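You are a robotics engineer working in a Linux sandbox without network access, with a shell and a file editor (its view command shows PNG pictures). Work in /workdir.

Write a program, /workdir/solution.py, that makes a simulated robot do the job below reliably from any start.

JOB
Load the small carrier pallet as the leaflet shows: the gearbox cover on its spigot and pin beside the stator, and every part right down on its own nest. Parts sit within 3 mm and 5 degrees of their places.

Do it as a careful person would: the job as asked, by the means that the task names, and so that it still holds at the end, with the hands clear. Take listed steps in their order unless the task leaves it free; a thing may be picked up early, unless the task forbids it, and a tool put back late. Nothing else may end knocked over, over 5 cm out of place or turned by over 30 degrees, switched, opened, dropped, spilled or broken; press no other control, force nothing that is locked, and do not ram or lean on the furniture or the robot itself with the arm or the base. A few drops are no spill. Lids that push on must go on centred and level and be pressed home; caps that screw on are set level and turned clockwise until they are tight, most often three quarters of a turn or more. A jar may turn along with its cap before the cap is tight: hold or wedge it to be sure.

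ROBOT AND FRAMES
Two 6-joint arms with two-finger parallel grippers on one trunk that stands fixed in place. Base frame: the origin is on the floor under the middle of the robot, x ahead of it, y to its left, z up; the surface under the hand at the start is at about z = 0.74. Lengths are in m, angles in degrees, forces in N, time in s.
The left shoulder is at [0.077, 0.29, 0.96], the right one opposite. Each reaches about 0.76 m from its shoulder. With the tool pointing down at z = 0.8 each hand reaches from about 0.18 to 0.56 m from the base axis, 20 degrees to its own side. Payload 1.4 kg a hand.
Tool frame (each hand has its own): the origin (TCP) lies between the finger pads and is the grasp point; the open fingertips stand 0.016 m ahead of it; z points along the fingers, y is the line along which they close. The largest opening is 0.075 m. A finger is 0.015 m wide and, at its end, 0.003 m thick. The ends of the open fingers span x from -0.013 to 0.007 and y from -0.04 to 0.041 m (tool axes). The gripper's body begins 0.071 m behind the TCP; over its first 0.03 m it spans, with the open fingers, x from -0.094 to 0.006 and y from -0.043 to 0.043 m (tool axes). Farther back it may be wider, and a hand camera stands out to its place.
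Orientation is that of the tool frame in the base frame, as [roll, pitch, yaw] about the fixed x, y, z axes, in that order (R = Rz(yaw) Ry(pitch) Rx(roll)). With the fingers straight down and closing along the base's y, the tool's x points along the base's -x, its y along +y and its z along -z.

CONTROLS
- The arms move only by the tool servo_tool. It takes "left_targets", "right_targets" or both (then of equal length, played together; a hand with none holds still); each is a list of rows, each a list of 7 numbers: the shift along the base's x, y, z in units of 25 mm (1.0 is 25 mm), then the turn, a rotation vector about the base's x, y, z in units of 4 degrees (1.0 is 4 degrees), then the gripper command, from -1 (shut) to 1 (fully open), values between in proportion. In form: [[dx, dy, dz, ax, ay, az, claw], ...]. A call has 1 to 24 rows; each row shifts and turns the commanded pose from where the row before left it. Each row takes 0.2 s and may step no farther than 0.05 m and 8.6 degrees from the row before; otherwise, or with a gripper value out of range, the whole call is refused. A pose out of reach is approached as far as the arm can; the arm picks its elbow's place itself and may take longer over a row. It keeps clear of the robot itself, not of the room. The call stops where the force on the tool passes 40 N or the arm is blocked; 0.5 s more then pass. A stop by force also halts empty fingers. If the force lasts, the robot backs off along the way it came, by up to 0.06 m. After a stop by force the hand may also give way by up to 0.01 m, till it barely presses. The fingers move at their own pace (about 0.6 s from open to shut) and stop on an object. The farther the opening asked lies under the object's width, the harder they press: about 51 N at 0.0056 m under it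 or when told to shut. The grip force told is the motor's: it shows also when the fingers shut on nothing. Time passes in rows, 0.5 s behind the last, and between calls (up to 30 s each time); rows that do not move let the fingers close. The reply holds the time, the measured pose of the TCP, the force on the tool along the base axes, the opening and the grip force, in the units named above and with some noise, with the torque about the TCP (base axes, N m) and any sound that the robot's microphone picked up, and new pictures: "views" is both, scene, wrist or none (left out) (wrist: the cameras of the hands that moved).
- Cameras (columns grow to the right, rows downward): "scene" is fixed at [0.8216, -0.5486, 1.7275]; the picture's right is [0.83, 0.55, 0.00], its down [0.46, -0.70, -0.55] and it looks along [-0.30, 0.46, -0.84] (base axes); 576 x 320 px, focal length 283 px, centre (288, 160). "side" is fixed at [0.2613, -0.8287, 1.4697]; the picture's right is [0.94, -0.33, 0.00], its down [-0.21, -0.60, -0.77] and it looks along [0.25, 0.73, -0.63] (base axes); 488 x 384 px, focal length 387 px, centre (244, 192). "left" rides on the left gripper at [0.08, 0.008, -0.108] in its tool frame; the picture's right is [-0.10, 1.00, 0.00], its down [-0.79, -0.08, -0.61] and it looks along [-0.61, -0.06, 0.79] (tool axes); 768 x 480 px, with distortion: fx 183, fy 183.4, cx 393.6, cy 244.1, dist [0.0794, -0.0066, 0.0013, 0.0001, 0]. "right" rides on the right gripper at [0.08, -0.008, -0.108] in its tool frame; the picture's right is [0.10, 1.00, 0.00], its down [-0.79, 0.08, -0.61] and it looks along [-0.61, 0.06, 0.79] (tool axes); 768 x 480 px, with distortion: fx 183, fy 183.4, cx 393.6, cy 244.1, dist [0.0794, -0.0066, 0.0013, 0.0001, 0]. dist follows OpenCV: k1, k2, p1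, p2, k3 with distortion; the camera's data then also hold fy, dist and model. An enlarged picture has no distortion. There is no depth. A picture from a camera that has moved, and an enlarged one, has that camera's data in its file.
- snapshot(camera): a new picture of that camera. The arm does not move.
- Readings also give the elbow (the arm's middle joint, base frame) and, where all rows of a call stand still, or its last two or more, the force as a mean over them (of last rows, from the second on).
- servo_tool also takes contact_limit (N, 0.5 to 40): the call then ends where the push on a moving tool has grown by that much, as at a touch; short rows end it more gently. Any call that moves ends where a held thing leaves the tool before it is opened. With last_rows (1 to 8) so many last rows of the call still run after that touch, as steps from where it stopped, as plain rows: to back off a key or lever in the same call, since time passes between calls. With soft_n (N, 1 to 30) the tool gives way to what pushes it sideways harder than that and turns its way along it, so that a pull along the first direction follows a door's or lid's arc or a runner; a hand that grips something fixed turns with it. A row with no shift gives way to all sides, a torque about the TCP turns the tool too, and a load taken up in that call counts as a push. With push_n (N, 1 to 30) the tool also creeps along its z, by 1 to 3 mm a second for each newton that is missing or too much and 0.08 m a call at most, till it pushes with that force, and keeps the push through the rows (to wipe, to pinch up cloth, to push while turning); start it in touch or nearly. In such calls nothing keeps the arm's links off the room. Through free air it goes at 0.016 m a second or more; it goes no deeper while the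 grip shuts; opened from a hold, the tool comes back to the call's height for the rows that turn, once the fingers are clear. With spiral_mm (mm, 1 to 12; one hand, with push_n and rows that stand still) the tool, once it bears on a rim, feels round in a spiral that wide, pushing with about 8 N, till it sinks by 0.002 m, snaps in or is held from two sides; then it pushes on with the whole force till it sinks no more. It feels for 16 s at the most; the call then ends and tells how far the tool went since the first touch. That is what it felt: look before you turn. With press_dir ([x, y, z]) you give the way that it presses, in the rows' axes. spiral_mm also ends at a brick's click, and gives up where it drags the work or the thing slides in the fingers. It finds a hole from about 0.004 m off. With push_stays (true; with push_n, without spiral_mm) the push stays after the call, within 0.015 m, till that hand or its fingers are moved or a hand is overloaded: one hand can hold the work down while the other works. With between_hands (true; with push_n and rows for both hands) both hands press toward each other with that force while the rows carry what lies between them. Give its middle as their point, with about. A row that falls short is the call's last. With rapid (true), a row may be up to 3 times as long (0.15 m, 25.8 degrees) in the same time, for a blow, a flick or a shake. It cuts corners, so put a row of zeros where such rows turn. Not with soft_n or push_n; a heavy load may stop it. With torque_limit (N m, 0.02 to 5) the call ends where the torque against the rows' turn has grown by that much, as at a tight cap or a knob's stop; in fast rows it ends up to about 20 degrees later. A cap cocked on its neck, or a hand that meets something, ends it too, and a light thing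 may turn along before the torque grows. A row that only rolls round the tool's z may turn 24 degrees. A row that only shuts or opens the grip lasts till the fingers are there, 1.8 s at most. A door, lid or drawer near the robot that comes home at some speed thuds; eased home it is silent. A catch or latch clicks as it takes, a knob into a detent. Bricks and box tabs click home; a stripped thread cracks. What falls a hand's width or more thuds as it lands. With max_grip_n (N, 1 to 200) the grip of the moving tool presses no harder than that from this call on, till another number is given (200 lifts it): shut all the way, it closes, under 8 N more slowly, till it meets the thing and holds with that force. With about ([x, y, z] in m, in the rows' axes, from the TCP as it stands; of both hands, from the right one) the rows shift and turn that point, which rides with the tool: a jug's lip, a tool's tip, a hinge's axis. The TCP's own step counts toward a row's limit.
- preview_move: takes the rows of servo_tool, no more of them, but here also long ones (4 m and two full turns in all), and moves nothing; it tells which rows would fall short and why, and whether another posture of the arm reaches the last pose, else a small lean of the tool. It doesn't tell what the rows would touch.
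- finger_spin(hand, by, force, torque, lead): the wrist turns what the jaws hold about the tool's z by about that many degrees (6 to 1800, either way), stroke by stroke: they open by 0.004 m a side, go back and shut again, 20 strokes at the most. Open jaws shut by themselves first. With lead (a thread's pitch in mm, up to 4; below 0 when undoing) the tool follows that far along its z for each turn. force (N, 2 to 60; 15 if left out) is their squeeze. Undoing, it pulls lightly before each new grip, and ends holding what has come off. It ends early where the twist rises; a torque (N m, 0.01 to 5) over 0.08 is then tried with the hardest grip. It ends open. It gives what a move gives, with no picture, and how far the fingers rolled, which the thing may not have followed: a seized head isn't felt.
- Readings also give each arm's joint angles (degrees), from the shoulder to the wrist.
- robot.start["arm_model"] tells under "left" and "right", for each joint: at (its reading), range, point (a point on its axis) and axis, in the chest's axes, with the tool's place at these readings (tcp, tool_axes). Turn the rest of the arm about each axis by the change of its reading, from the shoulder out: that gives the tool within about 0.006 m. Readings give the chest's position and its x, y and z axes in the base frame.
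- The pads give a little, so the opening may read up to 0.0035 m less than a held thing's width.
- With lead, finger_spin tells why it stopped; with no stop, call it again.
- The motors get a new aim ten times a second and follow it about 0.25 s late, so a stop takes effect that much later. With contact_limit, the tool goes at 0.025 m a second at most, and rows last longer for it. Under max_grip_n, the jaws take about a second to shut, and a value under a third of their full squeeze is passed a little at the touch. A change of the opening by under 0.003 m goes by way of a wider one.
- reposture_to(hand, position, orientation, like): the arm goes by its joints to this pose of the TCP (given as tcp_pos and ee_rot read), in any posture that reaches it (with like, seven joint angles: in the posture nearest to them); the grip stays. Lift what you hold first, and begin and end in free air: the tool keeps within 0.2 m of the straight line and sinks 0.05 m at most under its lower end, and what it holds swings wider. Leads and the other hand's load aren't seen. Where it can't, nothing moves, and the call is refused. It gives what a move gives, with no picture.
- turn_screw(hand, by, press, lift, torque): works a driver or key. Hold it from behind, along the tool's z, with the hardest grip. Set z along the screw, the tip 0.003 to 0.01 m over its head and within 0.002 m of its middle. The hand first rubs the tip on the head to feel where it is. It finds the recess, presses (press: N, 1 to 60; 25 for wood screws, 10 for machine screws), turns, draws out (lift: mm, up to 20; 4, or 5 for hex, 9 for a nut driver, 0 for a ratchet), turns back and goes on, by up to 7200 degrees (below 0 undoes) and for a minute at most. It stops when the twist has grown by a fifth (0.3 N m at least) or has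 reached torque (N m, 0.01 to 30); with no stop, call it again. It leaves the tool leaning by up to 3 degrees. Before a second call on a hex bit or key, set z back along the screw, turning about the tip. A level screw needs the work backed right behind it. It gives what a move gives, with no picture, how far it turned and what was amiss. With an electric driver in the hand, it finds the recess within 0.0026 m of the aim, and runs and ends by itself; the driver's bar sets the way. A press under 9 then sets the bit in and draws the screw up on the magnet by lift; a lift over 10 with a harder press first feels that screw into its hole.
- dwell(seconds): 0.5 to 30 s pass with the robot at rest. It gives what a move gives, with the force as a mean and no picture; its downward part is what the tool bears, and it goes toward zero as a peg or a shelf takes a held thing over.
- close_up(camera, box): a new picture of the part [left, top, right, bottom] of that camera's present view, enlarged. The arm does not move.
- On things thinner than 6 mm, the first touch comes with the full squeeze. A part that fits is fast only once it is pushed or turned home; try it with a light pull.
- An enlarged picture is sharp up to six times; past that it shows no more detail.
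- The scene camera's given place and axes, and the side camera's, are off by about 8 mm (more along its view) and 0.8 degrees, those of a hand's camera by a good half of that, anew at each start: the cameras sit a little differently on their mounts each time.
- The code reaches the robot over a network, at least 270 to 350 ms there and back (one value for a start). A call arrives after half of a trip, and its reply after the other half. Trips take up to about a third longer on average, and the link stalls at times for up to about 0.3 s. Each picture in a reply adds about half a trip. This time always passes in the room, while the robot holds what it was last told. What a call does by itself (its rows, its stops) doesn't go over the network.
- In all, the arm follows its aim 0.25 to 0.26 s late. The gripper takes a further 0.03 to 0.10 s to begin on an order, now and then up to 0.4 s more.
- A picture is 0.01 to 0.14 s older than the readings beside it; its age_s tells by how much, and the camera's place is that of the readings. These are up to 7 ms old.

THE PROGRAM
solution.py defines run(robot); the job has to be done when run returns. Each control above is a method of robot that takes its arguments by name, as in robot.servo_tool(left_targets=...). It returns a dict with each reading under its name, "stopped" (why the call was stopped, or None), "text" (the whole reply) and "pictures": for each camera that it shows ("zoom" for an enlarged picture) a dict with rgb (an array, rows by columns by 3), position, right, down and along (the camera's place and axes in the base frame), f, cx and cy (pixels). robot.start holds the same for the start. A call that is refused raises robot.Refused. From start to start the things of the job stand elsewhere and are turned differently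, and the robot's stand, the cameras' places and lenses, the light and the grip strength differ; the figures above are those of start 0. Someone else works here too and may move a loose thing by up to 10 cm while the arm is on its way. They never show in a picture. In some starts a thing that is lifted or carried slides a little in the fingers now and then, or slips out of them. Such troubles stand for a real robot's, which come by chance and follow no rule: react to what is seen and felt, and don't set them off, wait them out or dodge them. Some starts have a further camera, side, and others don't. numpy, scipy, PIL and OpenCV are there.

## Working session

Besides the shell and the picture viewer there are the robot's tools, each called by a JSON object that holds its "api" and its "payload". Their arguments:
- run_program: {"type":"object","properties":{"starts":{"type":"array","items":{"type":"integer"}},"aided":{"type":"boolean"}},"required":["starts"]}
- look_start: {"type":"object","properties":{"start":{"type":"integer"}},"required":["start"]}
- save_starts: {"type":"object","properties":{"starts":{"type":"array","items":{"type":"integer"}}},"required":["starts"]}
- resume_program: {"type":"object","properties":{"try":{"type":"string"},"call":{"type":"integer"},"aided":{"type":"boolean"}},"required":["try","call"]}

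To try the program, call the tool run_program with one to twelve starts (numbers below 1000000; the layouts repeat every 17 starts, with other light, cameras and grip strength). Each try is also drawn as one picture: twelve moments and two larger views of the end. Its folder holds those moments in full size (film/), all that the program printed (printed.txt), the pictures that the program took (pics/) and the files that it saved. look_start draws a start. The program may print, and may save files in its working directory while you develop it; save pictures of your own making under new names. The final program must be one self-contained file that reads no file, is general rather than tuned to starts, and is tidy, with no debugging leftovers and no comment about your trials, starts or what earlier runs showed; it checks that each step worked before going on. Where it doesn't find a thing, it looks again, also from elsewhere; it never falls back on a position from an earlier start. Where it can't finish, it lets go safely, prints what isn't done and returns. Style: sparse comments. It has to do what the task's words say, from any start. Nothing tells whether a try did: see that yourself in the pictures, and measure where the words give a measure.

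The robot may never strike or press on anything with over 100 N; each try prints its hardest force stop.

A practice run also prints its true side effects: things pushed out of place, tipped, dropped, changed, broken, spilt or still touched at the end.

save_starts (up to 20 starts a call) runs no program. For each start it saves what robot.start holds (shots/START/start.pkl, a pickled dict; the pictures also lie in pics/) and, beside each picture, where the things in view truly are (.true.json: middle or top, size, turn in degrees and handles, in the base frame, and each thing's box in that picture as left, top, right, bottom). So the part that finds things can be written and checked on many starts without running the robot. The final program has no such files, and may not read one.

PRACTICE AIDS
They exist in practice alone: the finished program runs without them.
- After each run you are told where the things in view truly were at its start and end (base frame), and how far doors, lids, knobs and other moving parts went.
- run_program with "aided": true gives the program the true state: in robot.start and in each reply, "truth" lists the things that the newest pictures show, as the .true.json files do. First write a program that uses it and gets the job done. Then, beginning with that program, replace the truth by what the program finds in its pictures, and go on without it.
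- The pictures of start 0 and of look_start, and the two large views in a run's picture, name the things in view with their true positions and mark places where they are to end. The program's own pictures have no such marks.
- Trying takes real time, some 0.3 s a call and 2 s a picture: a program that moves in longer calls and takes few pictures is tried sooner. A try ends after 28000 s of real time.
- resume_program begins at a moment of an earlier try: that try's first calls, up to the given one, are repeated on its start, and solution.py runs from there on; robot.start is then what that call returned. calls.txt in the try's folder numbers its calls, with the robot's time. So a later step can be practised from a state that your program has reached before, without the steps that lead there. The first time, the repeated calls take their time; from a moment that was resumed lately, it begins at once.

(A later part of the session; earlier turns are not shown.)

```bash
cd /workdir; cat src/g_plan.py; sed -n 1,230p src/h_job.py
```

```text
# ----------------------------------------------------------------- planning

PINCH = np.array([0, 0, 10]) * MM
TURNS = np.arange(0, 360, 5) * DEG
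REGRASP = 5
FARTHEST = 0.716
TABLE_HALF = np.array([0.35, 0.61])
Move = namedtuple("Move", "cost arm grasp grip target")


def hand_spheres(width):
    corners = np.array([(8, 0, -45), (8, 0, 0), (8, 21, -50), (8, 6.4, -14), (7, 2, 15.5), (-8, 2.5, 15), (-68, 3, -54), (-25, 16, -50)])
    finger = np.vstack([np.linspace(a, b, n, endpoint=False) for a, b, n in zip(corners, corners[1:], (2, 1, 3, 3, 2, 9, 2))])
    fingers = [(x, side * (y + width / 2 / MM), z, 0) for side in (-1, 1) for x, y, z in [*finger, (-14, 10, -30)]]
    body = [(x, y, -79, 12) for x in (-86, -58, -30, -2) for y in (-36, -12, 12, 36)] + [(-2, y, -97, 12) for y in (-30, 0, 30)]
    rest = [(-44, 0, -130, 38), (-44, 0, -170, 38), (15, 0, -140, 14), (40, 0, -135, 12), (65, 0, -128, 12), (88, 0, -118, 21)]
    return np.array(fingers + body + rest) * MM


def clearance(poses, spheres, obstacles, floor=TABLE):
    """How far spheres carried at each of these poses stay from the obstacles and the table."""
    points = np.einsum("nij,mj->nmi", poses[:, :3, :3], spheres[:, :3]) + poses[:, None, :3, 3]
    gaps = np.minimum(points[..., 2] - floor + 0.01 * (spheres[:, 3] == 0), 0.1)
    for shape, T in obstacles:
        local = apply(inv(T), points)
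        near = ((local > shape.points.min(0) - [0.06, 0.06, 0.3]) & (local < shape.points.max(0) + 0.06)).all(-1)
        gaps[near] = np.minimum(gaps[near], shape.distance(local[near]))
    return (gaps - spheres[:, 3]).min(1)


def opening_for(grip):
    offset, _, width = grip
    return min(width + (30 if offset else 18) * MM, WIDEST)


def grasp_pose(part, grip, tilt):
    """The tool's pose in the part's frame; a finger in the bore is centred there."""
    offset, lowest, _ = grip
    ahead = 0
    if offset:
        lowest += 0.006 * np.clip((tilt / DEG - 40) / 15, 0, 1)
        ahead = 0.5 * (part.height + 0.002 - lowest) * np.tan(tilt) - 0.006 * np.sin(tilt)
    z = lowest + 0.007 * abs(np.sin(tilt)) + 0.006 * np.cos(tilt)
    return pose(tool_axes(0, tilt), [ahead, offset, z]) @ pose(p=-PINCH)


class Grasps:
    """All ways to hold a part, by grip, tilt and turn."""

    def __init__(self, part):
        turns = np.array([pose(rz(a)) for a in TURNS])
        self.part, self.lying = part, tilt_of(part.T) > 55 * DEG
        tilts = (np.r_[-105:-70:15, 45:70:5, 75:110:15] if self.lying else np.r_[-25:70:5]) * DEG
        self.poses = np.array([[turns @ grasp_pose(part, grip, tilt) for tilt in tilts] for grip in part.grips])
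        hand = hand_spheres(0)
        gap = clearance(self.poses.reshape(-1, 4, 4), hand[hand[:, 3] > 0], [(part.shape, np.eye(4))], floor=-1)
        self.allowed = gap.reshape(self.poses.shape[:3]) > 0.003
        for allowed, (offset, _, width) in zip(self.allowed, part.grips):
            if offset:
                # The outer finger belongs well between two lugs.
                outer = TURNS + np.sign(offset) * np.pi / 2
                allowed &= np.min([abs(wrap(outer - bearing_of(lug))) for lug in STATOR_LUGS], 0) > 32 * DEG
                allowed[tilts < 0] = False
            elif width < part.core:
                # On a shaft, the fingers' broad sides must not reach back to the body.
                allowed[tilts > 70 * DEG] = False

    def costs(self, arm, T, obstacles):
        """How awkward each grasp is with the part at T; infinite where it is impossible."""
        tools = T @ self.poses
        typical = np.array([0, 65, 55, 15, 0, 0]) * DEG
        q = inverse(arm.side, inv(arm.base(arm.x)) @ tools) - arm.bends(typical, arm.x)
        room = np.minimum(q - Q_MIN, Q_MAX - q) / DEG
        room[..., 2] = (q[..., 2] - STRAIGHTEST) / DEG
        cost = ((np.array([8, 8, 13, 8, 8, 8]) / np.maximum(room, 1)) ** 2).sum(-1)
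        cost += (q[..., 5] / 3) ** 2 + (q[..., 4] / 1.2) ** 2
        cost += (np.arccos(np.clip(-tools[..., 2, 2], -1, 1)) / np.where(tools[..., 2, 0] > 0, 0.4, 0.7)) ** 2
        cost[(room.min(-1) < 4) | ~self.allowed | (tools[..., 2, 2] > -0.35) | (abs(tools[..., 2, 1]) > 0.5)] = np.inf
        for k, grip in enumerate(self.part.grips):
            fine = np.isfinite(cost[k])
            gap = clearance(tools[k][fine], hand_spheres(opening_for(grip)), obstacles)
            cost[k][fine] += np.where(gap > 0.002, (0.012 / np.maximum(gap, 0.002)) ** 2, np.inf)
            cost[k] += 1.5 * (grip[2] != self.part.grips[0, 2])
        return cost


def best_of(costs):
    index = np.unravel_index(costs.argmin(), costs.shape)
    return costs[index], index


def any_turn(costs):
    """The costs with the part turned by each of TURNS, along a new first axis."""
    return np.array([np.roll(costs, -k, -1) for k in range(len(TURNS))])


def plan_move(part, arms, pallet, obstacles, aside=False):
    """The next move of a part: onto its nest if one grasp serves, else to a place for a new grasp."""
    grasps, nest = Grasps(part), pallet @ part.nest
    here = {arm: grasps.costs(arm, part.T, obstacles) for arm in arms}
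    there = {arm: grasps.costs(arm, nest, obstacles) for arm in arms}
    moves = [Move(np.inf, None, None, None, None)]

    def consider(arm, costs, targets):
        cost, (turn, *index) = best_of(here[arm] + costs)
        moves.append(Move(cost, arm, grasps.poses[tuple(index)], part.grips[index[0]], targets[turn]))

    for arm in [] if aside else arms:
        consider(arm, there[arm][None] if part.period else any_turn(there[arm]), [nest @ pose(rz(a)) for a in TURNS])
    ideal = min(c.min() for c in here.values()) + min(c.min() for c in there.values())
    if min(move.cost for move in moves) > ideal + REGRASP + 2:
        skin, stance = part.shape.skin(), np.eye(4)
        if grasps.lying:
            flatten = rot(unit(np.cross(UP, part.T[:3, 2])) * (np.pi / 2 - tilt_of(part.T)))
            stance = part.stance(flatten @ part.T[:3, :3])
        ends = {arm: there[arm] if part.period else there[arm].min(-1, keepdims=True) for arm in arms}
        for spot in grid(-0.28, 0.11, -0.54, 0.55, 0.06).reshape(-1, 3):
            T = pallet @ pose(p=spot)
            way = norm(T[:3, 3] - part.T[:3, 3]) + norm(T[:3, 3] - nest[:3, 3])
            if way > norm(part.T[:3, 3] - nest[:3, 3]) + (0.3 if grasps.lying else 0.7):
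                continue
            turned = np.array([T @ pose(rz(a)) @ stance for a in TURNS[::6 if grasps.lying else 1]])
            gaps = clearance(turned, skin, obstacles, floor=0)
            gaps[[(abs(apply(inv(pallet) @ S, skin[:, :3])[:, :2]) > TABLE_HALF).any() for S in turned]] = 0
            if gaps.max() < 0.015:
                continue
            at = {arm: np.array([grasps.costs(arm, S, obstacles) for S in turned]) if grasps.lying
                  else any_turn(grasps.costs(arm, T, obstacles)) for arm in arms}
            onward = np.min([(at[arm] + ends[arm]).min((1, 2, 3)) for arm in arms], 0)
            onward = np.minimum(onward, onward.min() + 2 * REGRASP) + REGRASP + 3 * way
            onward += np.where(gaps > 0.015, (0.025 / np.maximum(gaps, MM)) ** 2, np.inf)
            for arm in arms:
                consider(arm, at[arm] + onward[:, None, None, None], turned)
    move = min(moves, key=lambda move: move.cost)
    print("plan", part.name, "%.1f/%.1f here %.1f" % (move.cost, ideal, min(c.min() for c in here.values())), *([move.arm.side, "tilt %.0f" % (180 - tilt_of(move.grasp) / DEG), move.grip[::2] / MM, np.r_[apply(inv(pallet), move.target[:3, 3]) / MM, yaw_of(inv(pallet) @ move.target) / DEG].round(), *[move.arm.solve(T @ move.grasp) // DEG for T in (part.T, move.target)]] if move.arm else []))  # DEV
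    return move


def hook_pose(part, T, arm, roll):
    """Shut fingers reaching over the near rim into the bore, as steeply as the arm's length allows."""
    outward = bearing_of(T[:3, 3] - shoulder(arm.side))
    for tilt in np.arange(30, 66) * DEG:
        tip = apply(T, UP * (part.height - 0.4 * part.bore)) - heading(outward) * 0.15 * part.bore
        tool = pose(tool_axes(outward, tilt) @ rz(roll), tip) @ pose(p=-UP * 0.016)
        if arm.solve(tool)[2] > STRAIGHTEST + 10 * DEG:
            break
    return tool


# ------------------------------------------------------------------ the job

UPRIGHT, LEANING, FALLEN = (0,), (0, 18), (0, 20, 48, 68, 90, 105, 127)


class Job:
    def __init__(self, robot):
        self.robot = robot
        self.arms = [Arm(robot, side) for side in ("left", "right")]
        self.parts = kit()
        self.pallet, self.leaflet = Thing("pallet", pallet_shape()), Thing("leaflet", leaflet_shape())
        self.rack, self.trunk = Thing("rack", rack_shape(), period=360), Thing("trunk", trunk_shape())
        self.trunk.T = np.eye(4)
        self.arm = self.held = self.hold = None

    def scenery(self, *without):
        things = [self.pallet, self.leaflet, self.rack, self.trunk, *self.parts]
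        return [(t.shape, t.T) for t in things if t.T is not None and t not in (self.held, *without)]

    def seated(self, part):
        if part.T is None:
            return False
        nest = self.pallet.T @ part.nest
        miss = difference(part.T, nest)
        turned = part.period and abs(miss[5]) > 3.5 * DEG
        # A part that has missed its spigot, cup or pin stands 8 mm higher there at least.
        lift = (apply(part.T, part.shape.points) - apply(nest, part.shape.points))[:, 2]
        return norm(miss[:2]) < 4 * MM and lift.max() < 6.5 * MM and not turned

    # Getting about.

    def park(self):
        self.travel(np.array([55 if self.arm.side == "left" else -55, -5, 90, 80, 0, 0]) * DEG)

    def use(self, arm):
        if self.arm not in (arm, None):
            self.park()
            arm.adrift = True
        self.arm = arm

    def route(self, goal):
        """The lowest way to a posture that keeps clear of everything."""
        def via(q, height, inward):
            T = arm.tool(q)
            return arm.posture(shifted(T, UP * max(TABLE + height - T[2, 3], 0) - heading(q[0]) * inward))

        arm, ways = self.arm, []
        spheres = np.vstack([hand_spheres(arm.width), hand_spheres(arm.opening or arm.width)])
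        if self.held:
            skin = self.held.shape.skin()
            spheres = np.vstack([spheres, np.c_[apply(self.hold, skin[:, :3]), skin[:, 3] + MM]])
        base, bends = arm.base(arm.x), arm.bends(goal, arm.x)
        for height in 0, 0.1, 0.13, 0.16, 0.2, 0.26:
            first, last = via(arm.q, height, 0), via(goal, height, 0)
            for inward in 0, 0.06, 0.14:
                corners = [first, via(first, 0, inward), via(last, 0, inward), last] if inward else [first, last]
                corners = np.array([arm.q, *corners, goal])
                corners = corners[np.r_[True, norm(np.diff(corners, axis=0))[1:] > 0.01, True]]
                path = np.vstack([np.linspace(a, b, int(abs(b - a).max() / 0.04) + 2)[1:] for a, b in zip(corners, corners[1:])])
                gaps = clearance(np.array([base @ forward(arm.side, q + bends) for q in path]), spheres, self.scenery())
                ways.append(((np.maximum(0.03 - gaps, 0) ** 3).sum() / 0.01 ** 3 + 20 * (height + inward), gaps.min(), corners[1:]))
        _, gap, corners = min(ways, key=lambda way: way[0])
        if gap < 0.01: print("  travel gap %.0f" % (gap / MM), len(corners))  # DEV
        return corners

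    def travel(self, goal):
        for pace in (0.02 if self.held else 0.03), 0.015, 0.01:
            if self.arm.glide(self.route(goal), pace):
                return
        raise Hitch("the arm's way is blocked")

    def rise(self, height):
        T = shifted(self.arm.tool(), UP * height)
        self.arm.slide(T, 0.006)
        if T[2, 3] - self.arm.tool()[2, 3] > 0.008:
            self.arm.settle(T, PINCH, (5, 5, 6, 2, 2, 2), tries=5)

    def overlook(self, point, arm=None, distance=0.36, swing=0, slant=10):
        """Aims a camera at a point, from as near the given slant as the reach allows."""
        arm = arm or min(self.arms, key=lambda a: norm(point - shoulder(a.side)) - 0.05 * (a is self.arm))
        self.use(arm)
        outward = bearing_of(point - shoulder(arm.side))
        yaw = outward + swing * DEG
        for angle in np.array(sorted(range(-25, 65, 5), key=lambda a: abs(a - slant))) * DEG:
            eye, R = point + distance * (UP * np.cos(angle) - heading(yaw) * np.sin(angle)), tool_axes(yaw, angle - 8 * DEG)
            T = pose(R, eye - R @ arm.given_mount[:3, 3])
            q = arm.solve(T)
            if (q > Q_MIN + np.array([8, 8, 18, 8, 8, 8]) * DEG).all() and (q < Q_MAX - 4 * DEG).all() and T[2, 3] > TABLE + 0.13:
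                arm.opening = 4 * MM
                return self.travel(q)
        self.overlook(point + 0.3 * (shoulder(arm.side) + 0.45 * heading(outward) - point) * [1, 1, 0], arm)

    # Finding things.

    def look(self, points=None, margin=0.015):
        view = self.arm.look(points, margin)
        view.others = self.scenery(self.leaflet, self.trunk)
        if self.held:
            view.others.append((self.held.shape, self.arm.tool() @ self.hold))
        view.names = [(t.name, T) for t in [self.pallet, self.rack, *self.parts] for s, T in view.others if s is t.shape]  # DEV
        return view

    def calibrate(self):
        view = self.look(apply(self.pallet.T, self.pallet.shape.points[::20]), 0.02)
        fit = self.arm.learn(view, self.pallet.shape, self.pallet.T, spread(0.01, 0.01))
        show("pallet", view, self.pallet, fit, self.pallet.T)  # DEV
        return view

    def find_pallet(self):
        """Finds the pallet and learns each arm's errors from how it shows in several postures."""
        pallet = self.pallet
        pictures = [(p, camera_pose(p)) for p in self.robot.start["pictures"].values()]
        for arm in self.arms:
            for swing in 0, 20, -20, 40, -40:
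                rough = rails_pose(pictures) if pallet.T is None else pallet.T
                self.overlook(rough[:3, 3], arm, 0.4, swing)
                view = arm.look(apply(rough, pallet.shape.points[::20]), 0.05)
                pictures.append((view.picture, view.T))
                doubt = spread((20, 20, 0.01), (0.01, 0.01, 4)) if pallet.T is None else spread(0.01, 0.01)
                fit = arm.learn(view, pallet.shape, rough, doubt, least=0.45)
                show("pallet", view, pallet, fit, rough)  # DEV
                if fit.match:
                    break
            else:
                raise Hitch("the pallet was not found")
            if pallet.T is None:
                pallet.T = levelled(fit.T)
                self.leaflet.T = pallet.T @ pose(p=[0.187, 0, 0])
                arm.learn(view, pallet.shape, pallet.T, spread(0.01, 0.01))
            for distance, swing, slant in (0.45, 35, 50), (0.27, 0, 30), (0.45, -35, 50):
                self.overlook(pallet.T[:3, 3], arm, distance, swing, slant)
                self.calibrate()
        view = self.look()
        fit = view.search(self.leaflet.shape, self.leaflet.T, spread((10, 40, 0.5), (0.2, 0.2, 3)))
        show("leaflet", view, self.leaflet, fit, self.leaflet.T)  # DEV
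        if fit.match > 0.6 and fit.count > 60:
            self.leaflet.T = fit.T

    def places(self, x0, x1, y0, y1, on_plate):
        """A grid over the table, given in the pallet's frame, at another height where the pallet is."""
        places = grid(x0, x1, y0, y1, 0.0018)
        places[(abs(places[..., :2]) < PLATE_HALF * MM).all(-1), 2] = on_plate
        return apply(self.pallet.T, places)

    def seek(self, view, thing, places, tilts, ease=0.0):
        """Looks for a thing in a wide picture and follows up the best leads in close ones."""
        view.others = self.scenery(self.trunk)
        thorough = tilts is FALLEN
        leads = [fit for tilt in tilts for fit in detect(view, thing, places, tilt) if fit.match > (0.33 if thorough else 0.42 - ease)]
        leads.sort(key=lambda fit: -fit.match)
        for _ in range(3 if thorough else 1):
            if leads and thing.T is None:
                here = [fit for fit in leads if apart(thing, fit.T, leads[0].T) < 0.025]
                leads = [fit for fit in leads if fit not in here]
                self.confirm(thing, here[:8 if len(tilts) > 1 else 2], ease)

    def confirm(self, thing, leads, ease):
        view = self.look(apply(leads[0].T, thing.shape.points[::5]), 0.022)
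        ray = unit(leads[0].T[:3, 3] - view.T[:3, 3])
        fits = [view.search(thing.shape, shifted(lead.T, ray * depth), spread(4, 5 if tilt_of(lead.T) > 4 * DEG else (1.5, 1.5, 3)))
                for lead in leads for depth in (0, -0.012)]
        fit = max(fits, key=lambda fit: credit(view, thing, fit))
        if credit(view, thing, fit) > 0.3:
            fit = best_turn(view, thing, fit)
        show("seek %.2f" % credit(view, thing, fit), view, thing, fit, leads[0].T)  # DEV
        share = 0.7 if thing.red else 0.8 if tilt_of(fit.T) > 40 * DEG else 0.88
        if credit(view, thing, fit) > share * thing.usual - ease:
            thing.T = fit.T
            if tilt_of(fit.T) < 4 * DEG and fit.T[2, 3] < TABLE + 0.006:
                thing.T = levelled(shifted(fit.T, ray * (TABLE - fit.T[2, 3]) / ray[2]))

    def survey(self, things):
        """Searches the whole table, and again from other sides while something is missing."""
        places = self.places(-0.42, 0.36, -0.66, 0.66, np.nan)
        spots = [(0.08, -0.38), (-0.1, -0.44), (-0.25, -0.42), (-0.29, -0.12), (-0.25, 0.35), (0.08, 0.38), (-0.1, 0.44), (-0.29, 0.12)]
        for swing, ease in (0, 0), (20, 0), (-25, 0.06):
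            for spot in spots:
                missing = sorted((t for t in things if t.T is None), key=lambda t: -t.core - (t is self.rack))
                if not missing or swing and missing == [self.rack]:
                    return
                self.overlook(apply(self.pallet.T, [*spot, 0]), distance=0.38, swing=swing)
                self.calibrate()
                view = self.look()
                self.robot.extra("survey", view)  # DEV
                for thing in missing:
                    self.seek(view, thing, places, FALLEN if swing and thing.tall else UPRIGHT, ease)

    def recover(self, part):
        """Looks for a part round where it was lost, then round its nest, and then all over the table."""
        nest = apply(self.pallet.T, part.nest[:3, 3])
        looks = [] if part.lost_at is None else [(part.lost_at, 0, 0), (part.lost_at, 30, 0.03), (part.lost_at, -30, 0.06)]
        for middle, swing, ease in looks + [(nest, 0, 0)]:
            x, y, _ = apply(inv(self.pallet.T), middle)
            places = self.places(x - 0.15, x + 0.15, y - 0.15, y + 0.15, part.nest[2, 3])
            self.overlook(apply(self.pallet.T, [x, y, 0]), distance=0.33, swing=swing)
            self.calibrate()
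            view = self.look(places[::20, ::20].reshape(-1, 3), 0.03)
            self.robot.extra("survey", view)  # DEV
            self.seek(view, part, places, FALLEN if part.tall else LEANING, ease)
            if part.T is not None:
                return
        self.survey([part])
        if part.T is None:
            raise Stuck("it was not found")

    def sight(self, part):
        """Measures a part again where it was last seen; tells by how much that moved it."""
        view = self.look(apply(part.T, part.shape.points[::5]))
        before = part.T[:3, 3]
        ray = unit(before - view.T[:3, 3])
        fit = track(view, part, [(part.T, spread(1.5, 1))] + [(shifted(part.T, ray * depth), spread(4.5, (2, 2, 3)))
                                                              for depth in (0, 0.007, -0.007)])
        show("sight", view, part, fit, part.T)  # DEV
        if fit.match < 0.7 * part.usual:
            part.lose()
            raise Hitch("it is not where it was")
        part.T = levelled(fit.T, fit.T[2, 3]) if tilt_of(fit.T) < 2 * DEG else fit.T
        return norm(fit.T[:3, 3] - before)

    def inspect(self):
        """Measures how the held part lies in the fingers."""
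        arm, part = self.arm, self.held
        view = self.look(apply(arm.tool() @ self.hold, part.shape.points[::5]), 0.012)
        tool = arm.tool()
        guesses = [(tool @ self.hold, spread(1, 0.7))]
        for swing in 0, 5, -5, 10, -10, 16, -16, 24, -24, 34, -34:
            T = tool @ pose(ry(swing * DEG), PINCH) @ pose(p=-PINCH) @ self.hold
            guesses += [(shifted(T, -UP * drop), carried(spread(3, 3), T[:3, 3] - apply(tool, PINCH))) for drop in (0, 0.006)]
```

```bash
cd /workdir; sed -n 231,460p src/h_job.py; cat t/rec.py
```

```text
        fit = track(view, part, guesses)
        show("held w%.1f" % (arm.width / MM), view, part, fit, tool @ self.hold)  # DEV
        if fit.match < 0.62 * part.usual:
            raise Hitch("it does not show in the fingers")
        self.hold = inv(tool) @ fit.T

    # Moving parts.

    def pick(self, part, move):
        arm, top = move.arm, apply(part.T, part.shape.points)[:, 2].max()
        self.use(arm)
        arm.opening = opening_for(move.grip)
        clear = top - apply(part.T @ move.grasp, PINCH)[2] + 0.02
        self.travel(arm.posture(shifted(part.T @ move.grasp, UP * (clear + 0.03))))
        self.sight(part)
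        if arm.solve(part.T @ move.grasp)[2] < STRAIGHTEST + 2 * DEG:
            raise Hitch("it is farther out than it seemed")
        arm.slide(shifted(part.T @ move.grasp, UP * clear))
        for _ in range(3):
            arm.settle(shifted(part.T @ move.grasp, UP * clear), PINCH, (2, 2, 5, 1.5, 1.5, 1.5))
            if self.sight(part) < 3 * MM:
                break
        T = part.T @ move.grasp
        arm.slide(T, 0.005)
        print("  slid", difference(T, arm.tool()) / _U)  # DEV
        if arm.settle(T, PINCH, (1.2, 1.2, 1.2, 1, 1, 1)) > 4:
            raise Hitch("the fingers do not get round it")
        arm.grip(0)
        print("  shut", difference(T, arm.tool()) / _U, round(arm.width / MM, 1))  # DEV
        if abs(arm.width + MM - move.grip[2]) > 5 * MM:
            arm.grip(opening_for(move.grip))
            raise Hitch("the fingers did not close on it")
        self.held, self.hold = part, inv(arm.tool()) @ part.T
        arm.load = (-UP * part.weight, apply(self.hold, part.middle))
        self.rise(0.03)
        self.inspect()

    def lower(self, target, entry=0.0):
        """Taps the held part down toward its target until it sinks no more; tells how high it has stayed."""
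        arm, kicks, lowest, idle = self.arm, self.arm.kicks.copy(), np.inf, 0
        for _ in range(30):
            miss = difference(arm.tool() @ self.hold, target)
            print("   down %.0f" % idle, miss / _U)  # DEV
            left, height = miss[2], max(miss[2] - 0.003, -0.001)
            lowest, idle = (left, 0) if left < lowest - 0.001 else (lowest, idle + 1)
            if entry and left > entry - 0.004 and norm(miss[:2]) > (1.3 if left > entry else 2.2) * MM:
                # Pushing on the rim would only bend the wrist farther off.
                if left < entry + MM:
                    arm.kicks = np.minimum(arm.kicks, np.maximum(kicks, KICKS))
                height, lowest = max(left, entry + 0.0015), np.inf
            elif left < 0.001 or idle > (5 if left > 0.003 else 2):
                break
            arm.settle(shifted(target, UP * height) @ inv(self.hold), self.hold[:3, 3], (0.6, 0.6, 1, 1, 1, 1), tries=1)
        arm.kicks = kicks
        return left

    def put(self, target, entry):
        """Sets the held part down, over a spigot or into a cup of this depth."""
        arm, part = self.arm, self.held

        def over(height):
            return shifted(target, UP * (entry + height)) @ inv(self.hold)

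        self.travel(arm.posture(over(0.03)))
        self.inspect()
        self.calibrate()
        place = target[:3, 3]
        for shift in (-0.4, 0), (-0.4, 0), (-1.5, 0), (1.2, 0), (0, 1.5), (0, -1.5):
            spin = 0 if part.period else yaw_of(inv(target) @ arm.tool() @ self.hold)
            target = pose(target[:3, :3] @ rz(spin), place + rz(arm.q[0]) @ [*shift, 0] * MM)
            if norm(arm.solve(over(0)) - arm.posture(over(0))) > 2 * DEG:
                raise Hitch("it has turned too far in the fingers")
            arm.slide(over(0.008), 0.005)
            if arm.settle(over(0.006), self.hold[:3, 3], (1.5, 1.5, 3, 1, 1, 1)) > 4:
                break
            self.inspect()
            self.calibrate()
            if arm.settle(over(0.004), self.hold[:3, 3], (0.7, 0.7, 2, 0.7, 0.7, 0.4 if part.period else 2)) > 4:
                continue
            if self.lower(target, entry) < (entry - 0.004 if entry else 0.006):
                return
        raise Hitch("it does not go down")

    def release(self, opening):
        arm, part = self.arm, self.held
        part.T, self.held, arm.load = arm.tool() @ self.hold, None, None
        arm.play([arm.resting(arm.motors)])
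        arm.grip(opening)
        self.rise(apply(part.T, part.shape.points)[:, 2].max() - apply(arm.tool(), PINCH)[2] + 0.04)

    def draw_in(self, part):
        """Hooks a part that stands too far out by its bore and pulls it nearer."""
        arm = min(self.arms, key=lambda a: norm(part.T[:3, 3] - shoulder(a.side)))
        outward, others = bearing_of(part.T[:3, 3] - shoulder(arm.side)), self.scenery(part)
        pulls = [-0.065 * heading(outward + a * DEG) for a in (0, 20, -20)]
        gaps = clearance(np.array([shifted(part.T, pull) for pull in pulls]), part.shape.skin(), others, floor=0)
        pull = pulls[np.minimum(gaps, 0.02).argmax()]
        roll = max((np.pi / 2, -np.pi / 2), key=lambda r: clearance(
            np.array([hook_pose(part, shifted(part.T, pull * k), arm, r) for k in (0, 1, 1.4)]), hand_spheres(0), others).min())
        self.use(arm)
        arm.opening = MM
        self.travel(arm.posture(shifted(hook_pose(part, part.T, arm, roll), UP * 0.06)))
        self.sight(part)
        T = hook_pose(part, part.T, arm, roll)
        arm.slide(T, 0.005)
        arm.settle(T, PINCH, (2, 2, 2, 2, 2, 2), tries=6)
        print("  hooked", difference(T, arm.tool()) / _U, arm.q // DEG, round(180 - tilt_of(T) / DEG))  # DEV
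        arm.load = (part.weight * (0.45 * UP - 0.7 * unit(pull)), PINCH)
        T = hook_pose(part, shifted(part.T, pull), arm, roll)
        arm.slide(T, 0.003)
        print("  pulled", difference(T, arm.tool()) / _U, (arm.aim - arm.q) / DEG)  # DEV
        arm.load = None
        self.rise(0.06)
        part.T, part.lost_at = None, part.T[:3, 3] + pull

    def blocker(self, part):
        """A loose part that rests on this one or hangs over it."""
        lifted = np.array([shifted(part.T, UP * height) for height in np.arange(0.015, 0.031, 0.003)])
        for other in self.parts:
            if other is not part and other.T is not None and not self.seated(other):
                if clearance(np.linalg.inv(lifted) @ other.T, other.shape.skin(), [(part.shape, np.eye(4))], floor=-1).min() < -2 * MM:
                    return other

    def advance(self, part, aside=False):
        """Makes one move with a part, or with what is in its way."""
        other = None if aside else self.blocker(part)
        if other:
            part, aside = other, other.step > part.step
        reach = min(norm((part.T[:3, 3] - shoulder(arm.side))[:2]) for arm in self.arms)
        if part.bore and reach > FARTHEST:
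            return self.draw_in(part)
        move = plan_move(part, self.arms, self.pallet.T, self.scenery(part), aside)
        if part.bore and reach > FARTHEST - 0.06 and move.cost > 4.5 * REGRASP:
            return self.draw_in(part)
        if not move.arm:
            raise Stuck("no grasp reaches it")
        self.pick(part, move)
        on_nest = norm(move.target[:3, 3] - apply(self.pallet.T, part.nest[:3, 3])) < MM
        self.put(move.target, part.entry * on_nest)
        self.release(opening_for(move.grip))
        if on_nest:
            self.calibrate()
        self.sight(part)

    def back_off(self):
        """After a hitch: sets down what is still held where it came from, and lifts the hand clear."""
        arm, part = self.arm, self.held
        if part:
            with suppress(Hitch):
                if arm.width > 2 * MM:
                    self.travel(arm.posture(shifted(part.T, UP * 0.025) @ inv(self.hold)))
                    self.lower(part.T)
            self.held = arm.load = None
            part.T, part.lost_at = None, arm.tool()[:3, 3]
            arm.grip(min(arm.width + 0.018, WIDEST))
        arm.load = None
        self.rise(max(TABLE + 0.12 - arm.tool()[2, 3], 0.01))

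    def load(self, part):
        for _ in range(10):
            try:
                if part.T is None:
                    self.recover(part)
                if self.seated(part):
                    return
                self.advance(part)
            except (Hitch, self.robot.Refused) as hitch:
                print(f"{part.name}: {hitch}")
                self.back_off()
                if isinstance(hitch, Stuck):
                    return

    def check(self):
        """Measures every loaded part once more, from another side too where it is in doubt."""
        doubtful = list(filter(self.seated, self.parts))
        for swing in 0, 30, -30:
            self.overlook(apply(self.pallet.T, [-0.04, 0, 0]), distance=0.34, swing=swing, slant=20)
            view = self.calibrate()
            for part in doubtful[:]:
                fit = best_turn(view, part, view.refine(part.shape, part.T, spread(0.7, 0.7), reach=4))
                show("check", view, part, fit, part.T)  # DEV
                shift, turn = norm(difference(fit.T, part.T).reshape(2, 3))
                if credit(view, part, fit) > 0.42 and shift < 3 * MM and turn < 5 * DEG:
                    doubtful.remove(part)
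            if not doubtful:
                return
        for part in doubtful:
            part.lose()

    def work(self):
        for arm in self.arms:
            self.arm = arm
            self.park()
            arm.learn_fingers()
        self.find_pallet()
        self.survey([self.rack, *self.parts])
        for _ in range(3):
            for part in self.parts:
                self.load(part)
            self.check()
            left = [part for part in self.parts if not self.seated(part)]
            if not left:
                return
            for part in left:
                part.lose()


def run(robot):
    job = Job(robot)
    try:
        job.work()
    except (Hitch, robot.Refused) as hitch:
        print(f"Stopped: {hitch}")
        job.back_off()
    with suppress(Hitch, robot.Refused):
        job.park()
    left = [part.name for part in job.parts if not job.seated(part)]
    print("Not on its nest: " + ", ".join(left) if left else "The pallet is loaded.")

import pickle as _pk, time as _time
class Rec:
    def __init__(s, robot):
        s.r = robot; s.log = []; s.start = robot.start; s.Refused = robot.Refused; s.note = None; s.shown = []; s.extras = []; s.truth = {}
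        s.resumed = 'scene' not in robot.start.get('pictures', {})
        if s.resumed:
            s.start = dict(robot.dwell(seconds=0.5))
            s.start['pictures'] = {c: robot.snapshot(camera=c)['pictures'][c] for c in ('left', 'right', 'scene')}
            s.start['truth'] = robot.dwell(seconds=0.5)['truth']
        s.add('start', {}, s.start)
    def add(s, name, k, r):
        d = {a: b for a, b in r.items() if a != 'pictures'}
        for t in r.get('truth') or []: s.truth[t['name']] = t
        for p in r.get('pictures', {}).values(): p['call'] = len(s.log)
        d['pictures'] = {c: dict({a: b for a, b in p.items() if a != 'rgb'}, jpg=cv2.imencode('.jpg', np.ascontiguousarray(p['rgb'][..., ::-1]), [1, 95, cv2.IMWRITE_JPEG_SAMPLING_FACTOR, cv2.IMWRITE_JPEG_SAMPLING_FACTOR_444])[1].tobytes()) for c, p in r.get('pictures', {}).items()}
        s.log.append((name, k, d, s.note))
    def __getattr__(s, name):
        def f(**k):
            r = getattr(s.r, name)(**k); s.add(name, k, r); return r
        return f
    def extra(s, tag, view, **k):
        s.extras.append(dict(k, tag=tag, call=view.picture['call'], C=view.T.copy(), q=view.q, others=getattr(view,"names",[]), free=cv2.imencode('.png', view.free.astype('u1'))[1].tobytes()))
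    def save(s):
        _pk.dump(s.log, open('log.pkl', 'wb')); _pk.dump(s.extras, open('extras.pkl', 'wb'))
_U = np.repeat([MM, DEG], 3)
def show(tag, view, thing, fit, prior):
    _rec.extra(tag, view, name=thing.name, T=fit.T, prior=prior, match=fit.match, count=fit.count, cov=fit.cov)
    t = [t for n, t in _rec.truth.items() if all(w in n.split() for w in thing.name.split()) and 'leaflet' not in n and thing.name != 'pallet']
    print('  #%d %s %s m%.2f n%d' % (view.picture['call'], tag, thing.name if tag != thing.name else '', fit.match, fit.count), difference(fit.T, prior) / _U,
          *(['truth', np.array(t[0]['centre'][:2]) * 1000, round((t[0]['foot_top_z'][0] - TABLE) * 1000), t[0]['yaw'], t[0]['tilt']] if t else []))
_fp = Job.find_pallet
def _find_pallet(job):
    _fp(job)
    if _rec.resumed:
        for part in job.parts:
            t = [t for n, t in _rec.truth.items() if all(w in n.split() for w in part.name.split())][0]
            if norm(apply(job.pallet.T @ part.nest, part.middle) - t['centre']) < 0.045: part.T = job.pallet.T @ part.nest
Job.find_pallet = _find_pallet
_al = Arm.learn
def _learn(arm, *a, **k):
    if arm.robot.resumed and 'least' in k: k['least'] = 0.25
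    return _al(arm, *a, **k)
Arm.learn = _learn
_ai = Arm.__init__
def _arm_init(arm, robot, side):
    _ai(arm, robot, side); arm.adrift = robot.resumed
Arm.__init__ = _arm_init
_run = run
def run(robot):
    global _rec
    np.set_printoptions(precision=1, suppress=True, linewidth=170)
    _rec = Rec(robot)
    import io, contextlib, traceback, re
    buf = io.StringIO(); t0 = _time.process_time()
    try:
        with contextlib.redirect_stdout(buf):
            _run(_rec)
    except Exception:
        buf.write(traceback.format_exc()); raise
    finally:
        _rec.save()
        open('out.txt', 'w').write(re.sub(r'(?<=\S) +', ' ', buf.getvalue()).replace('[ ', '[') + 'cpu %.0f\n' % (_time.process_time() - t0))
        print(buf.getvalue()[-80:])
```

```bash
cd /workdir; grep -v -e '  tap' runs/027_start32/out.txt | awk '/plan pinion/{f=1} f' | cut -c1-170 | head -70; cat t/x.py | head -40
```

```text
plan pinion 1.3/1.0 here 0.1 right tilt 25 [0. 14.] [-115. 8. 24. 55.] [-12. 13. 137. 2. 2. -4.] [36. 51. 66. 34. 0. -4.]
  #363 sight pinion m0.02 n195 [-0.9 -2.4 -0.2 1. -0.2 1.7] truth [332. -434.] -15 -51.0 108
pinion: it is not where it was
  #366 pallet m0.68 n457 [-0.5 -0.4 0.2 0. 0.1 0. ]
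  #368 seek 0.56 pinion m0.56 n219 [-4.4 4.8 8.4 -1.3 7.8 -4.9] truth [332. -434.] -15 -51.0 108
plan pinion 14.0/2.7 here 1.2 right tilt 105 [0. 14.] [-276. -270. 15. -147.] [-27. 26. 126. 28. 11. 99.] [16. 29. 128. 25. 17. -65.]
  #370 sight pinion m0.60 n210 [0.7 -0.3 -7. 4.6 -3.3 1.2] truth [332. -434.] -15 -51.0 108
  #373 sight pinion m0.58 n199 [-0.2 -0.5 -0.3 -0.4 0.2 0. ] truth [332. -434.] -15 -51.0 108
  slid [-3.5 0.9 -2.8 0.2 0.6 -0.2]
  shut [-1.3 -0.8 0.1 -0.2 0.1 -0.2] 30.4
pinion: the fingers did not close on it
plan pinion 14.1/2.9 here 1.3 right tilt 105 [0. 14.] [-276. -270. 15. -145.] [-30. 26. 126. 26. 6. 95.] [16. 28. 129. 25. 18. -66.]
  #381 sight pinion m0.29 n201 [11. -6.2 1.9 -3.5 -1.4 7.3] truth [342. -439.] -9 -120.0 108
pinion: it is not where it was
  #384 pallet m0.65 n302 [-0.6 0. 1.1 0.2 -0. 0.1]
  #386 seek 0.49 pinion m0.49 n212 [-2.1 0.4 6.2 -2. 1.4 -3.5] truth [342. -439.] -9 -120.0 108
plan pinion 13.9/2.6 here 1.0 right tilt 105 [0. 14.] [-268. -333. 15. 174.] [-29. 26. 126. 22. 7. 81.] [2. 32. 122. 32. 16. -64.]
  #388 sight pinion m0.59 n200 [0.2 -1.4 -2.8 -0.7 0.9 0.3] truth [342. -439.] -9 -120.0 108
  #391 sight pinion m0.60 n204 [0.1 0.8 0. 2.4 -1. 0.1] truth [342. -439.] -9 -120.0 108
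  slid [0.4 -1.1 -2.9 -0.2 0. -0.3]
  shut [-0.7 -0.1 -0.6 0. 0.1 0.1] 30.1
pinion: the fingers did not close on it
plan pinion 14.0/2.7 here 1.1 right tilt 105 [0. 14.] [-268. -332. 15. 175.] [-30. 27. 125. 23. 6. 79.] [2. 32. 123. 31. 16. -64.]
  #400 sight pinion m0.65 n213 [5.3 -3.8 -0.4 -2.1 0.4 6.2] truth [345. -441.] -9 -104.0 108
  #402 sight pinion m0.61 n206 [0.4 -0.3 -0.3 1.4 -0.8 0.1] truth [345. -441.] -9 -104.0 108
  slid [-0.6 -0.2 -2.2 0.3 0.1 -0.2]
  shut [1. -0.1 0.8 0. -0.3 -0. ] 29.9
pinion: the fingers did not close on it
plan pinion 14.2/2.9 here 1.3 right tilt 105 [0. 14.] [-271. -331. 15. -179.] [-30. 28. 125. 22. 6. 73.] [3. 31. 124. 30. 17. -70.]
  #410 sight pinion m0.54 n220 [7.7 -1. 0.5 3.4 -1.4 5.5] truth [351. -442.] -12 -61.0 107
  #413 sight pinion m0.55 n212 [0.6 1. -0.1 -0.1 -0.5 0.6] truth [351. -442.] -12 -61.0 107
  slid [-1.8 1.4 -3. 0.4 0.5 -0.2]
  shut [-0.3 0.4 -0.7 0.1 0.1 -0.2] 27.6
pinion: the fingers did not close on it
plan pinion 7.6/2.4 here 0.8 right tilt 65 [0. 14.] [-115. 8. 24. -35.] [5. 44. 119. 27. 41. -73.] [34. 38. 119. -46. -3. -2.]
  #421 sight pinion m0.28 n186 [12.5 -0. 0.2 1.3 2.3 6.2] truth [365. -442.] -14 -151.0 108
pinion: it is not where it was
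  #424 pallet m0.64 n301 [-0.5 -0.2 0.4 0. 0.1 0.1]
  #426 seek 0.50 pinion m0.50 n217 [7.8 0.5 -12. 3.7 -16.7 11.4] truth [365. -442.] -14 -151.0 108
plan pinion 14.1/2.8 here 1.2 right tilt 105 [0. 14.] [-267. -333. 15. 141.] [-27. 33. 115. 28. 7. 55.] [3. 31. 124. 28. 17. -62.]
  #428 sight pinion m0.56 n205 [-0.9 -1.2 0.8 0.5 -2. 0.5] truth [365. -442.] -14 -151.0 108
  #431 sight pinion m0.56 n206 [0.4 1.1 -0.3 0.2 -0.8 0.4] truth [365. -442.] -14 -151.0 108
  slid [-1.2 0.4 -4.6 0.2 0.1 -0.3]
  shut [0.8 -0.5 0.7 -0. -0.4 -0.3] 29.7
pinion: the fingers did not close on it
plan pinion 14.0/2.6 here 1.1 right tilt 105 [0. 14.] [-267. -333. 15. 138.] [-28. 32. 117. 25. 5. 53.] [2. 32. 122. 32. 16. -62.]
  #438 sight pinion m0.55 n208 [3.5 -1. -0.7 -1. 0.2 2.1] truth [367. -442.] -15 -150.0 107
  #441 sight pinion m0.56 n203 [0. 0.7 0.3 1.1 -0.2 0.2] truth [367. -442.] -15 -150.0 107
  slid [-1.1 0.2 -4.4 0.4 0.1 -0.3]
  shut [0.6 -0. 0.5 0.1 -0.3 -0.2] 29.9
pinion: the fingers did not close on it
plan pinion 14.0/2.7 here 1.1 right tilt 105 [0. 14.] [-268. -332. 15. 140.] [-28. 32. 116. 26. 4. 51.] [2. 32. 122. 31. 16. -64.]
  #448 sight pinion m0.57 n202 [3.6 -0.4 -0.4 -1.6 0.6 2.2] truth [370. -442.] -15 -147.0 107
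  #451 sight pinion m0.57 n205 [-0.2 0. 0.4 1.5 -0.6 0.2] truth [370. -442.] -15 -147.0 107
  slid [-0.5 0.3 -5. 0.4 0.2 -0.3]
  shut [0.7 0.5 0.6 0.1 -0.2 -0.2] 30.1
pinion: the fingers did not close on it
  #458 pallet m0.67 n401 [0. -0. -0. 0. -0. -0.]
  #458 check cover m0.53 n538 [-1.7 -1.7 1.2 0.1 -0.3 -0. ] truth [690. 83.] 38 -90.0 0
  #458 check stator m0.75 n549 [-0.5 -0. 3.2 0.1 0. -0.3] truth [689. -104.] 27 -89.0 0
  #458 check rotor m0.81 n197 [0.2 -0.3 -0.1 0.1 0.3 0. ] truth [536. -70.] 24 -97.0 0
  #458 check gear m0.66 n200 [0. -0.2 0.1 0.4 -0.2 -0. ] truth [568. 8.] 30 -154.0 0
  #458 check shield m0.62 n373 [0.2 -2.5 2.9 1.2 -0.5 0.3] truth [546. 118.] 34 -90.0 0
  #458 check wide bearing m0.75 n271 [-0.1 -0. -0.2 -0. 0.1 -0. ] truth [570. -148.] 30 -39.0 0
  #458 check narrow bearing m0.00 n0 [0. 0. 0. 0. 0. 0.] truth [506. -148.] 30 8.0 0
  #460 pallet m0.66 n328 [-0.3 0.7 -0. -0.1 -0.2 -0. ]
  #460 check stator m0.73 n552 [-0.1 -0. 3.3 0.1 -0.1 -0. ] truth [689. -104.] 27 -89.0 0
  #460 check shield m0.57 n371 [0.1 -2.6 2.1 1.9 -0.7 0.3] truth [546. 118.] 34 -90.0 0
  #460 check narrow bearing m0.00 n0 [0. 0. 0. 0. 0. 0.] truth [506. -148.] 30 8.0 0
  #462 pallet m0.68 n489 [0. -0.2 -0.2 0. -0. -0.1]
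exec(open('/workdir/t/lib.py').read())
# x.py cols scale run:call,call ...
ims=[]
for a in sys.argv[3:]:
  r,cs=a.split(':');r=rundir(r);E=extras(r);L=load(r)
  for c in cs.split(','):
    raw=c.endswith('r');c=int(c.strip('r'));im=dec(list(L[c][2]['pictures'].values())[0])['rgb'][...,::-1].copy()
    for e in E:
        if e['call']==c and not raw:
            v=xview(e);cv2.drawContours(im,cv2.findContours(v.free.astype('u1'),cv2.RETR_LIST,cv2.CHAIN_APPROX_SIMPLE)[0],-1,(0,200,0))
            if 'name' in e and e['name'] in THINGS: draw(v,[(THINGS[e['name']].shape,e['T'])],im=im)
    ims.append(text(np.ascontiguousarray(im[::-1,::-1]),a.split(':')[0]+' #%d'%c))
mont(ims,'/workdir/t/a.png',int(sys.argv[1]),float(sys.argv[2]))
```

```bash
cd /workdir; grep -v -e '  tap' runs/027_start32/out.txt | grep -B8 -A1 -e 'do not get round' -e 'held up' | cut -c1-190; grep -e 'rack' runs/027_start32/out.txt | head; cat t/calls.py; grep -v -e '  tap' runs/027_start32/out.txt | tail -95 | cut -c1-150 | head -40
```

```text
  slid [-3.9 0.5 -3.9 0.5 0.8 -0. ]
  shut [0. -0. -0.8 0.2 -0. 0.2] 23.0
pinion: the fingers did not close on it
plan pinion 9.6/2.4 here 0.8 right tilt 65 [0. 14.] [-115. 8. 24. -60.] [7. 38. 138. -7. 44. -101.] [34. 39. 119. -47. -3. -2.]
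  #487 sight pinion m0.57 n202 [-5.9 -1.1 -2.8 -1.4 1.2 -4.7] truth [369. -441.] -12 -118.0 107
  #490 sight pinion m0.61 n196 [-0.2 -0.4 0.4 -0.6 0.2 -0.2] truth [369. -441.] -12 -118.0 107
  slid [-3. -0.3 -11. 0.2 0.6 -0.1]
  settle 18 [-3.2 0.7 -11.4 0.6 0.5 -0.1]
pinion: the fingers do not get round it
plan pinion 14.3/3.0 here 1.4 right tilt 105 [0. 14.] [-269. -332. 15. 149.] [-26. 34. 114. 28. 7. 54.] [3. 30. 126. 27. 17. -64.]
--
  slid [-2.1 2.1 -5.8 0.3 0.4 0. ]
  shut [-0. -0.1 1.1 -0.3 -0. -0.1] 30.6
pinion: the fingers did not close on it
plan pinion 13.2/2.5 here 1.0 right tilt 65 [0. 14.] [-115. 8. 24. -55.] [7. 39. 135. -2. 45. -95.] [34. 39. 119. -47. -3. -2.]
  #525 sight pinion m0.59 n196 [2. 1.6 -1. -0.5 -1.3 1.5] truth [372. -440.] -14 -21.0 108
  #527 sight pinion m0.61 n202 [-0.3 -0.4 -1.1 0.3 -0.3 0.2] truth [372. -440.] -14 -21.0 108
  slid [-6.2 -0.7 -10.6 0.2 -0.2 -0.7]
  settle 18 [-5.7 0.1 -11.6 0.6 0.5 -0.7]
pinion: the fingers do not get round it
plan pinion 14.4/3.1 here 1.5 right tilt 105 [0. 14.] [-269. -332. 15. 152.] [-27. 33. 116. 25. 4. 50.] [2. 32. 123. 31. 16. -66.]
--
  slid [-0.1 -0.8 -4. 0.6 0.1 -0.3]
  shut [-0.1 0. 0.1 0. 0.2 0.6] 30.1
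pinion: the fingers did not close on it
plan pinion 9.3/2.4 here 0.8 right tilt 65 [0. 14.] [-115. 8. 24. -60.] [6. 39. 135. -2. 44. -97.] [34. 39. 119. -47. -3. -2.]
  #564 sight pinion m0.55 n196 [1.9 2.6 -2.6 -1.5 1.4 6.4] truth [372. -439.] -15 -2.0 107
  #566 sight pinion m0.61 n194 [-0.3 0.1 -0.5 -0.1 0.4 0.1] truth [372. -439.] -15 -2.0 107
  slid [-3.9 0.1 -9.9 0. 0.8 0.4]
  settle 18 [-3.5 1. -10.3 0.5 1.5 0.4]
pinion: the fingers do not get round it
plan pinion 14.4/3.1 here 1.5 right tilt 105 [0. 14.] [-213. -331. 15. 158.] [-26. 35. 112. 30. 7. 46.] [3. 36. 114. 30. 18. -72.]
--
pinion: the fingers did not close on it
plan pinion 10.9/2.5 here 0.9 right tilt 65 [0. 14.] [-115. 8. 24. -55.] [6. 37. 143. -16. 43. -107.] [34. 39. 119. -47. -3. -2.]
  #607 sight pinion m0.59 n196 [6.8 3.5 -1.4 -3.1 3.8 6.5] truth [377. -438.] -13 18.0 108
  #609 sight pinion m0.61 n196 [-0. 0.9 -0.6 0.2 0.5 0.2] truth [377. -438.] -13 18.0 108
  slid [-2.9 0.2 -11.1 -0. 0.9 0.5]
STOP stopped in row 2 (right hand): the force on the tool passed its limit at 40 N (the readings are from after the stop); the commanded pose is now the measured one [6.5 35.8 145.4 -17.2 45
STOP stopped in row 2 (right hand): the force on the tool passed its limit at 40 N (the readings are from after the stop); the commanded pose is now the measured one [6.5 35.9 145.5 -17.4 45
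STOP stopped in row 2 (right hand): the force on the tool passed its limit at 44 N (the readings are from after the stop); the commanded pose is now the measured one [6.5 35.8 145.6 -17. 46.
pinion: the arm is held up
plan pinion 14.2/2.9 here 1.4 right tilt 105 [0. 14.] [-217. -270. 15. 173.] [-26. 34. 113. 27. 4. 37.] [13. 38. 111. 34. 17. -71.]
  #29 seek 0.29 rack m0.29 n198 [-7.8 -5.1 6.6 -1.3 0.5 -1.8]
  #35 seek 0.71 rack m0.71 n340 [1.8 -0.4 -1.9 -1. -1.3 -0.8]
exec(open('t/lib.py').read())
L=load(rundir(sys.argv[1]));side=sys.argv[2]
for i in range(int(sys.argv[3]),int(sys.argv[4])):
    n,k,r,_=L[i]
    if 'clock' in r: print(i,n[:5],r.get('clock'),r.get(side+'_tcp_pos'),r.get(side+'_ee_rot'),r[side+'_width'],r[side+'_force'],len(k.get(side+'_targets',[])),*[(t['centre'],t['yaw'],t['tilt']) for t in r.get('truth') or [] if sys.argv[5:] and sys.argv[5] in t['name']])
  #708 sight pinion m0.68 n217 [-0.3 0. 0.2 0.8 0.4 -0.2] truth [378. -441.] -11 21.0 108
  #710 sight pinion m0.66 n210 [0.4 1. -0.1 -0.2 0. 0.2] truth [378. -441.] -11 21.0 108
  slid [-3.6 0.9 -3.9 0.5 1.1 0. ]
  shut [-0. 0.2 0.1 0.2 0.2 0.1] 23.0
pinion: the fingers did not close on it
plan pinion 13.3/2.2 here 0.7 right tilt 90 [0. 14.] [-216. -270. 15. 158.] [-21. 27. 124. 14. 14. 42.] [6. 32. 116. 29. 3. -77.]
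  #717 sight pinion m0.62 n213 [5.4 0.2 -0.7 0.1 -1. 3.8] truth [382. -440.] -13 21.0 107
  #720 sight pinion m0.61 n210 [0.3 0.6 0.1 0.7 -0.7 0.5] truth [382. -440.] -13 21.0 107
  slid [-2.8 -0.5 -2.8 0.6 0.6 0. ]
  shut [-0.5 0.1 -0.4 0.2 0.2 0. ] 13.1
  #726 held w13.1 pinion m0.80 n39 [5.3 -7.3 -11.9 21.4 11. 1.1] truth [388. -446.] 20 34.0 82
  #730 held w13.1 pinion m0.73 n41 [-0. 0.1 -0. 0. -0. -0. ] truth [401. -301.] 27 172.0 90
  #731 pallet m0.56 n332 [-0.9 -0.6 0.2 0. 0.1 0.2]
  #736 held w13.1 pinion m0.73 n39 [0. -0.1 0.1 -0. 0. 0. ] truth [399. -301.] 1 172.0 90
  #737 pallet m0.60 n300 [-0.6 -0.6 -0.2 -0. 0. 0.1]
   down 0 [-0.5 0.1 2.2 0. 0.2 0.3]
   down 0 [0.4 -0.1 1.6 -0. 0.1 0.2]
   down 1 [0.4 -0.2 1.5 -0. 0.1 0.2]
   down 2 [0.4 -0.1 1.5 -0. 0.1 0.2]
  #745 sight pinion m0.70 n195 [12.5 -2. 0.5 -0.7 -0.8 0.5] truth [411. -302.] -4 173.0 90
plan pinion 4.9/2.2 here 0.6 right tilt 65 [0. 14.] [-115. 8. 24. -65.] [-21. 40. 111. 31. -21. 74.] [34. 39. 119. -47. -3. -2.]
  #748 sight pinion m0.60 n197 [-1.6 1.9 -2.3 0.9 0.6 0.3] truth [411. -302.] -4 173.0 90
  #750 sight pinion m0.60 n191 [0.6 -0.4 -0.5 -0. -0.1 -0. ] truth [411. -302.] -4 173.0 90
  slid [-4.2 -0.6 -3.7 0.5 1. -0.2]
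  shut [-0.7 -0.1 -1. 0.2 0.3 0.1] 13.1
  #756 held w12.9 pinion m0.59 n148 [1.1 -0.6 0.1 -0.4 -0.2 0.1] truth [413. -303.] 24 174.0 90
STOP stopped in row 9 (right hand): the held thing left the tool; the commanded pose is now the measured one [-20.7 22.1 110.8 50.3 -20.8 74.2]
pinion: it slipped out of the fingers
  #762 pallet m0.69 n407 [-0. -0.1 0.2 -0.1 -0. -0. ]
  #764 seek 0.31 pinion m0.31 n187 [-20.3 -4.4 45.1 -45.5 107.7 -27.8] truth [413. -396.] -6 -48.0 90
  #765 seek 0.29 pinion m0.29 n189 [-31.5 6.2 -8.4 6.7 43.6 9.7] truth [413. -396.] -6 -48.0 90
  #766 seek 0.18 pinion m0.18 n194 [3.4 -1.6 17.6 -0.7 4.2 2.1] truth [413. -396.] -6 -48.0 90
  #768 pallet m0.73 n276 [0.4 0. 0.9 0. -0.1 -0.1]
  #770 seek 0.62 pinion m0.62 n202 [-1.2 0.3 -0.4 -13.8 -2.6 -0.6] truth [413. -396.] -6 -48.0 90
plan pinion 5.3/2.2 here 0.6 right tilt 65 [0. 14.] [-115. 8. 24. -170.] [-35. 31. 129. 10. -18. 104.] [34. 39. 119. -47. -3. -2.]
  #773 sight pinion m0.52 n195 [-0.9 1.7 -0.1 -0.6 -2.3 0.2] truth [413. -396.] -6 -48.0 90
  #775 sight pinion m0.54 n192 [-0.6 -0.9 -0.3 0.4 0.1 -0.2] truth [413. -396.] -6 -48.0 90
  slid [-2.7 2.3 -4.4 0.6 0.5 0. ]
  shut [-0.6 0.3 -0.3 0. -0. -0. ] 13.1
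  #781 held w13.1 pinion m0.60 n148 [1.1 0.4 0.2 -0. 0.1 1. ] truth [414. -396.] 23 -47.0 90
```

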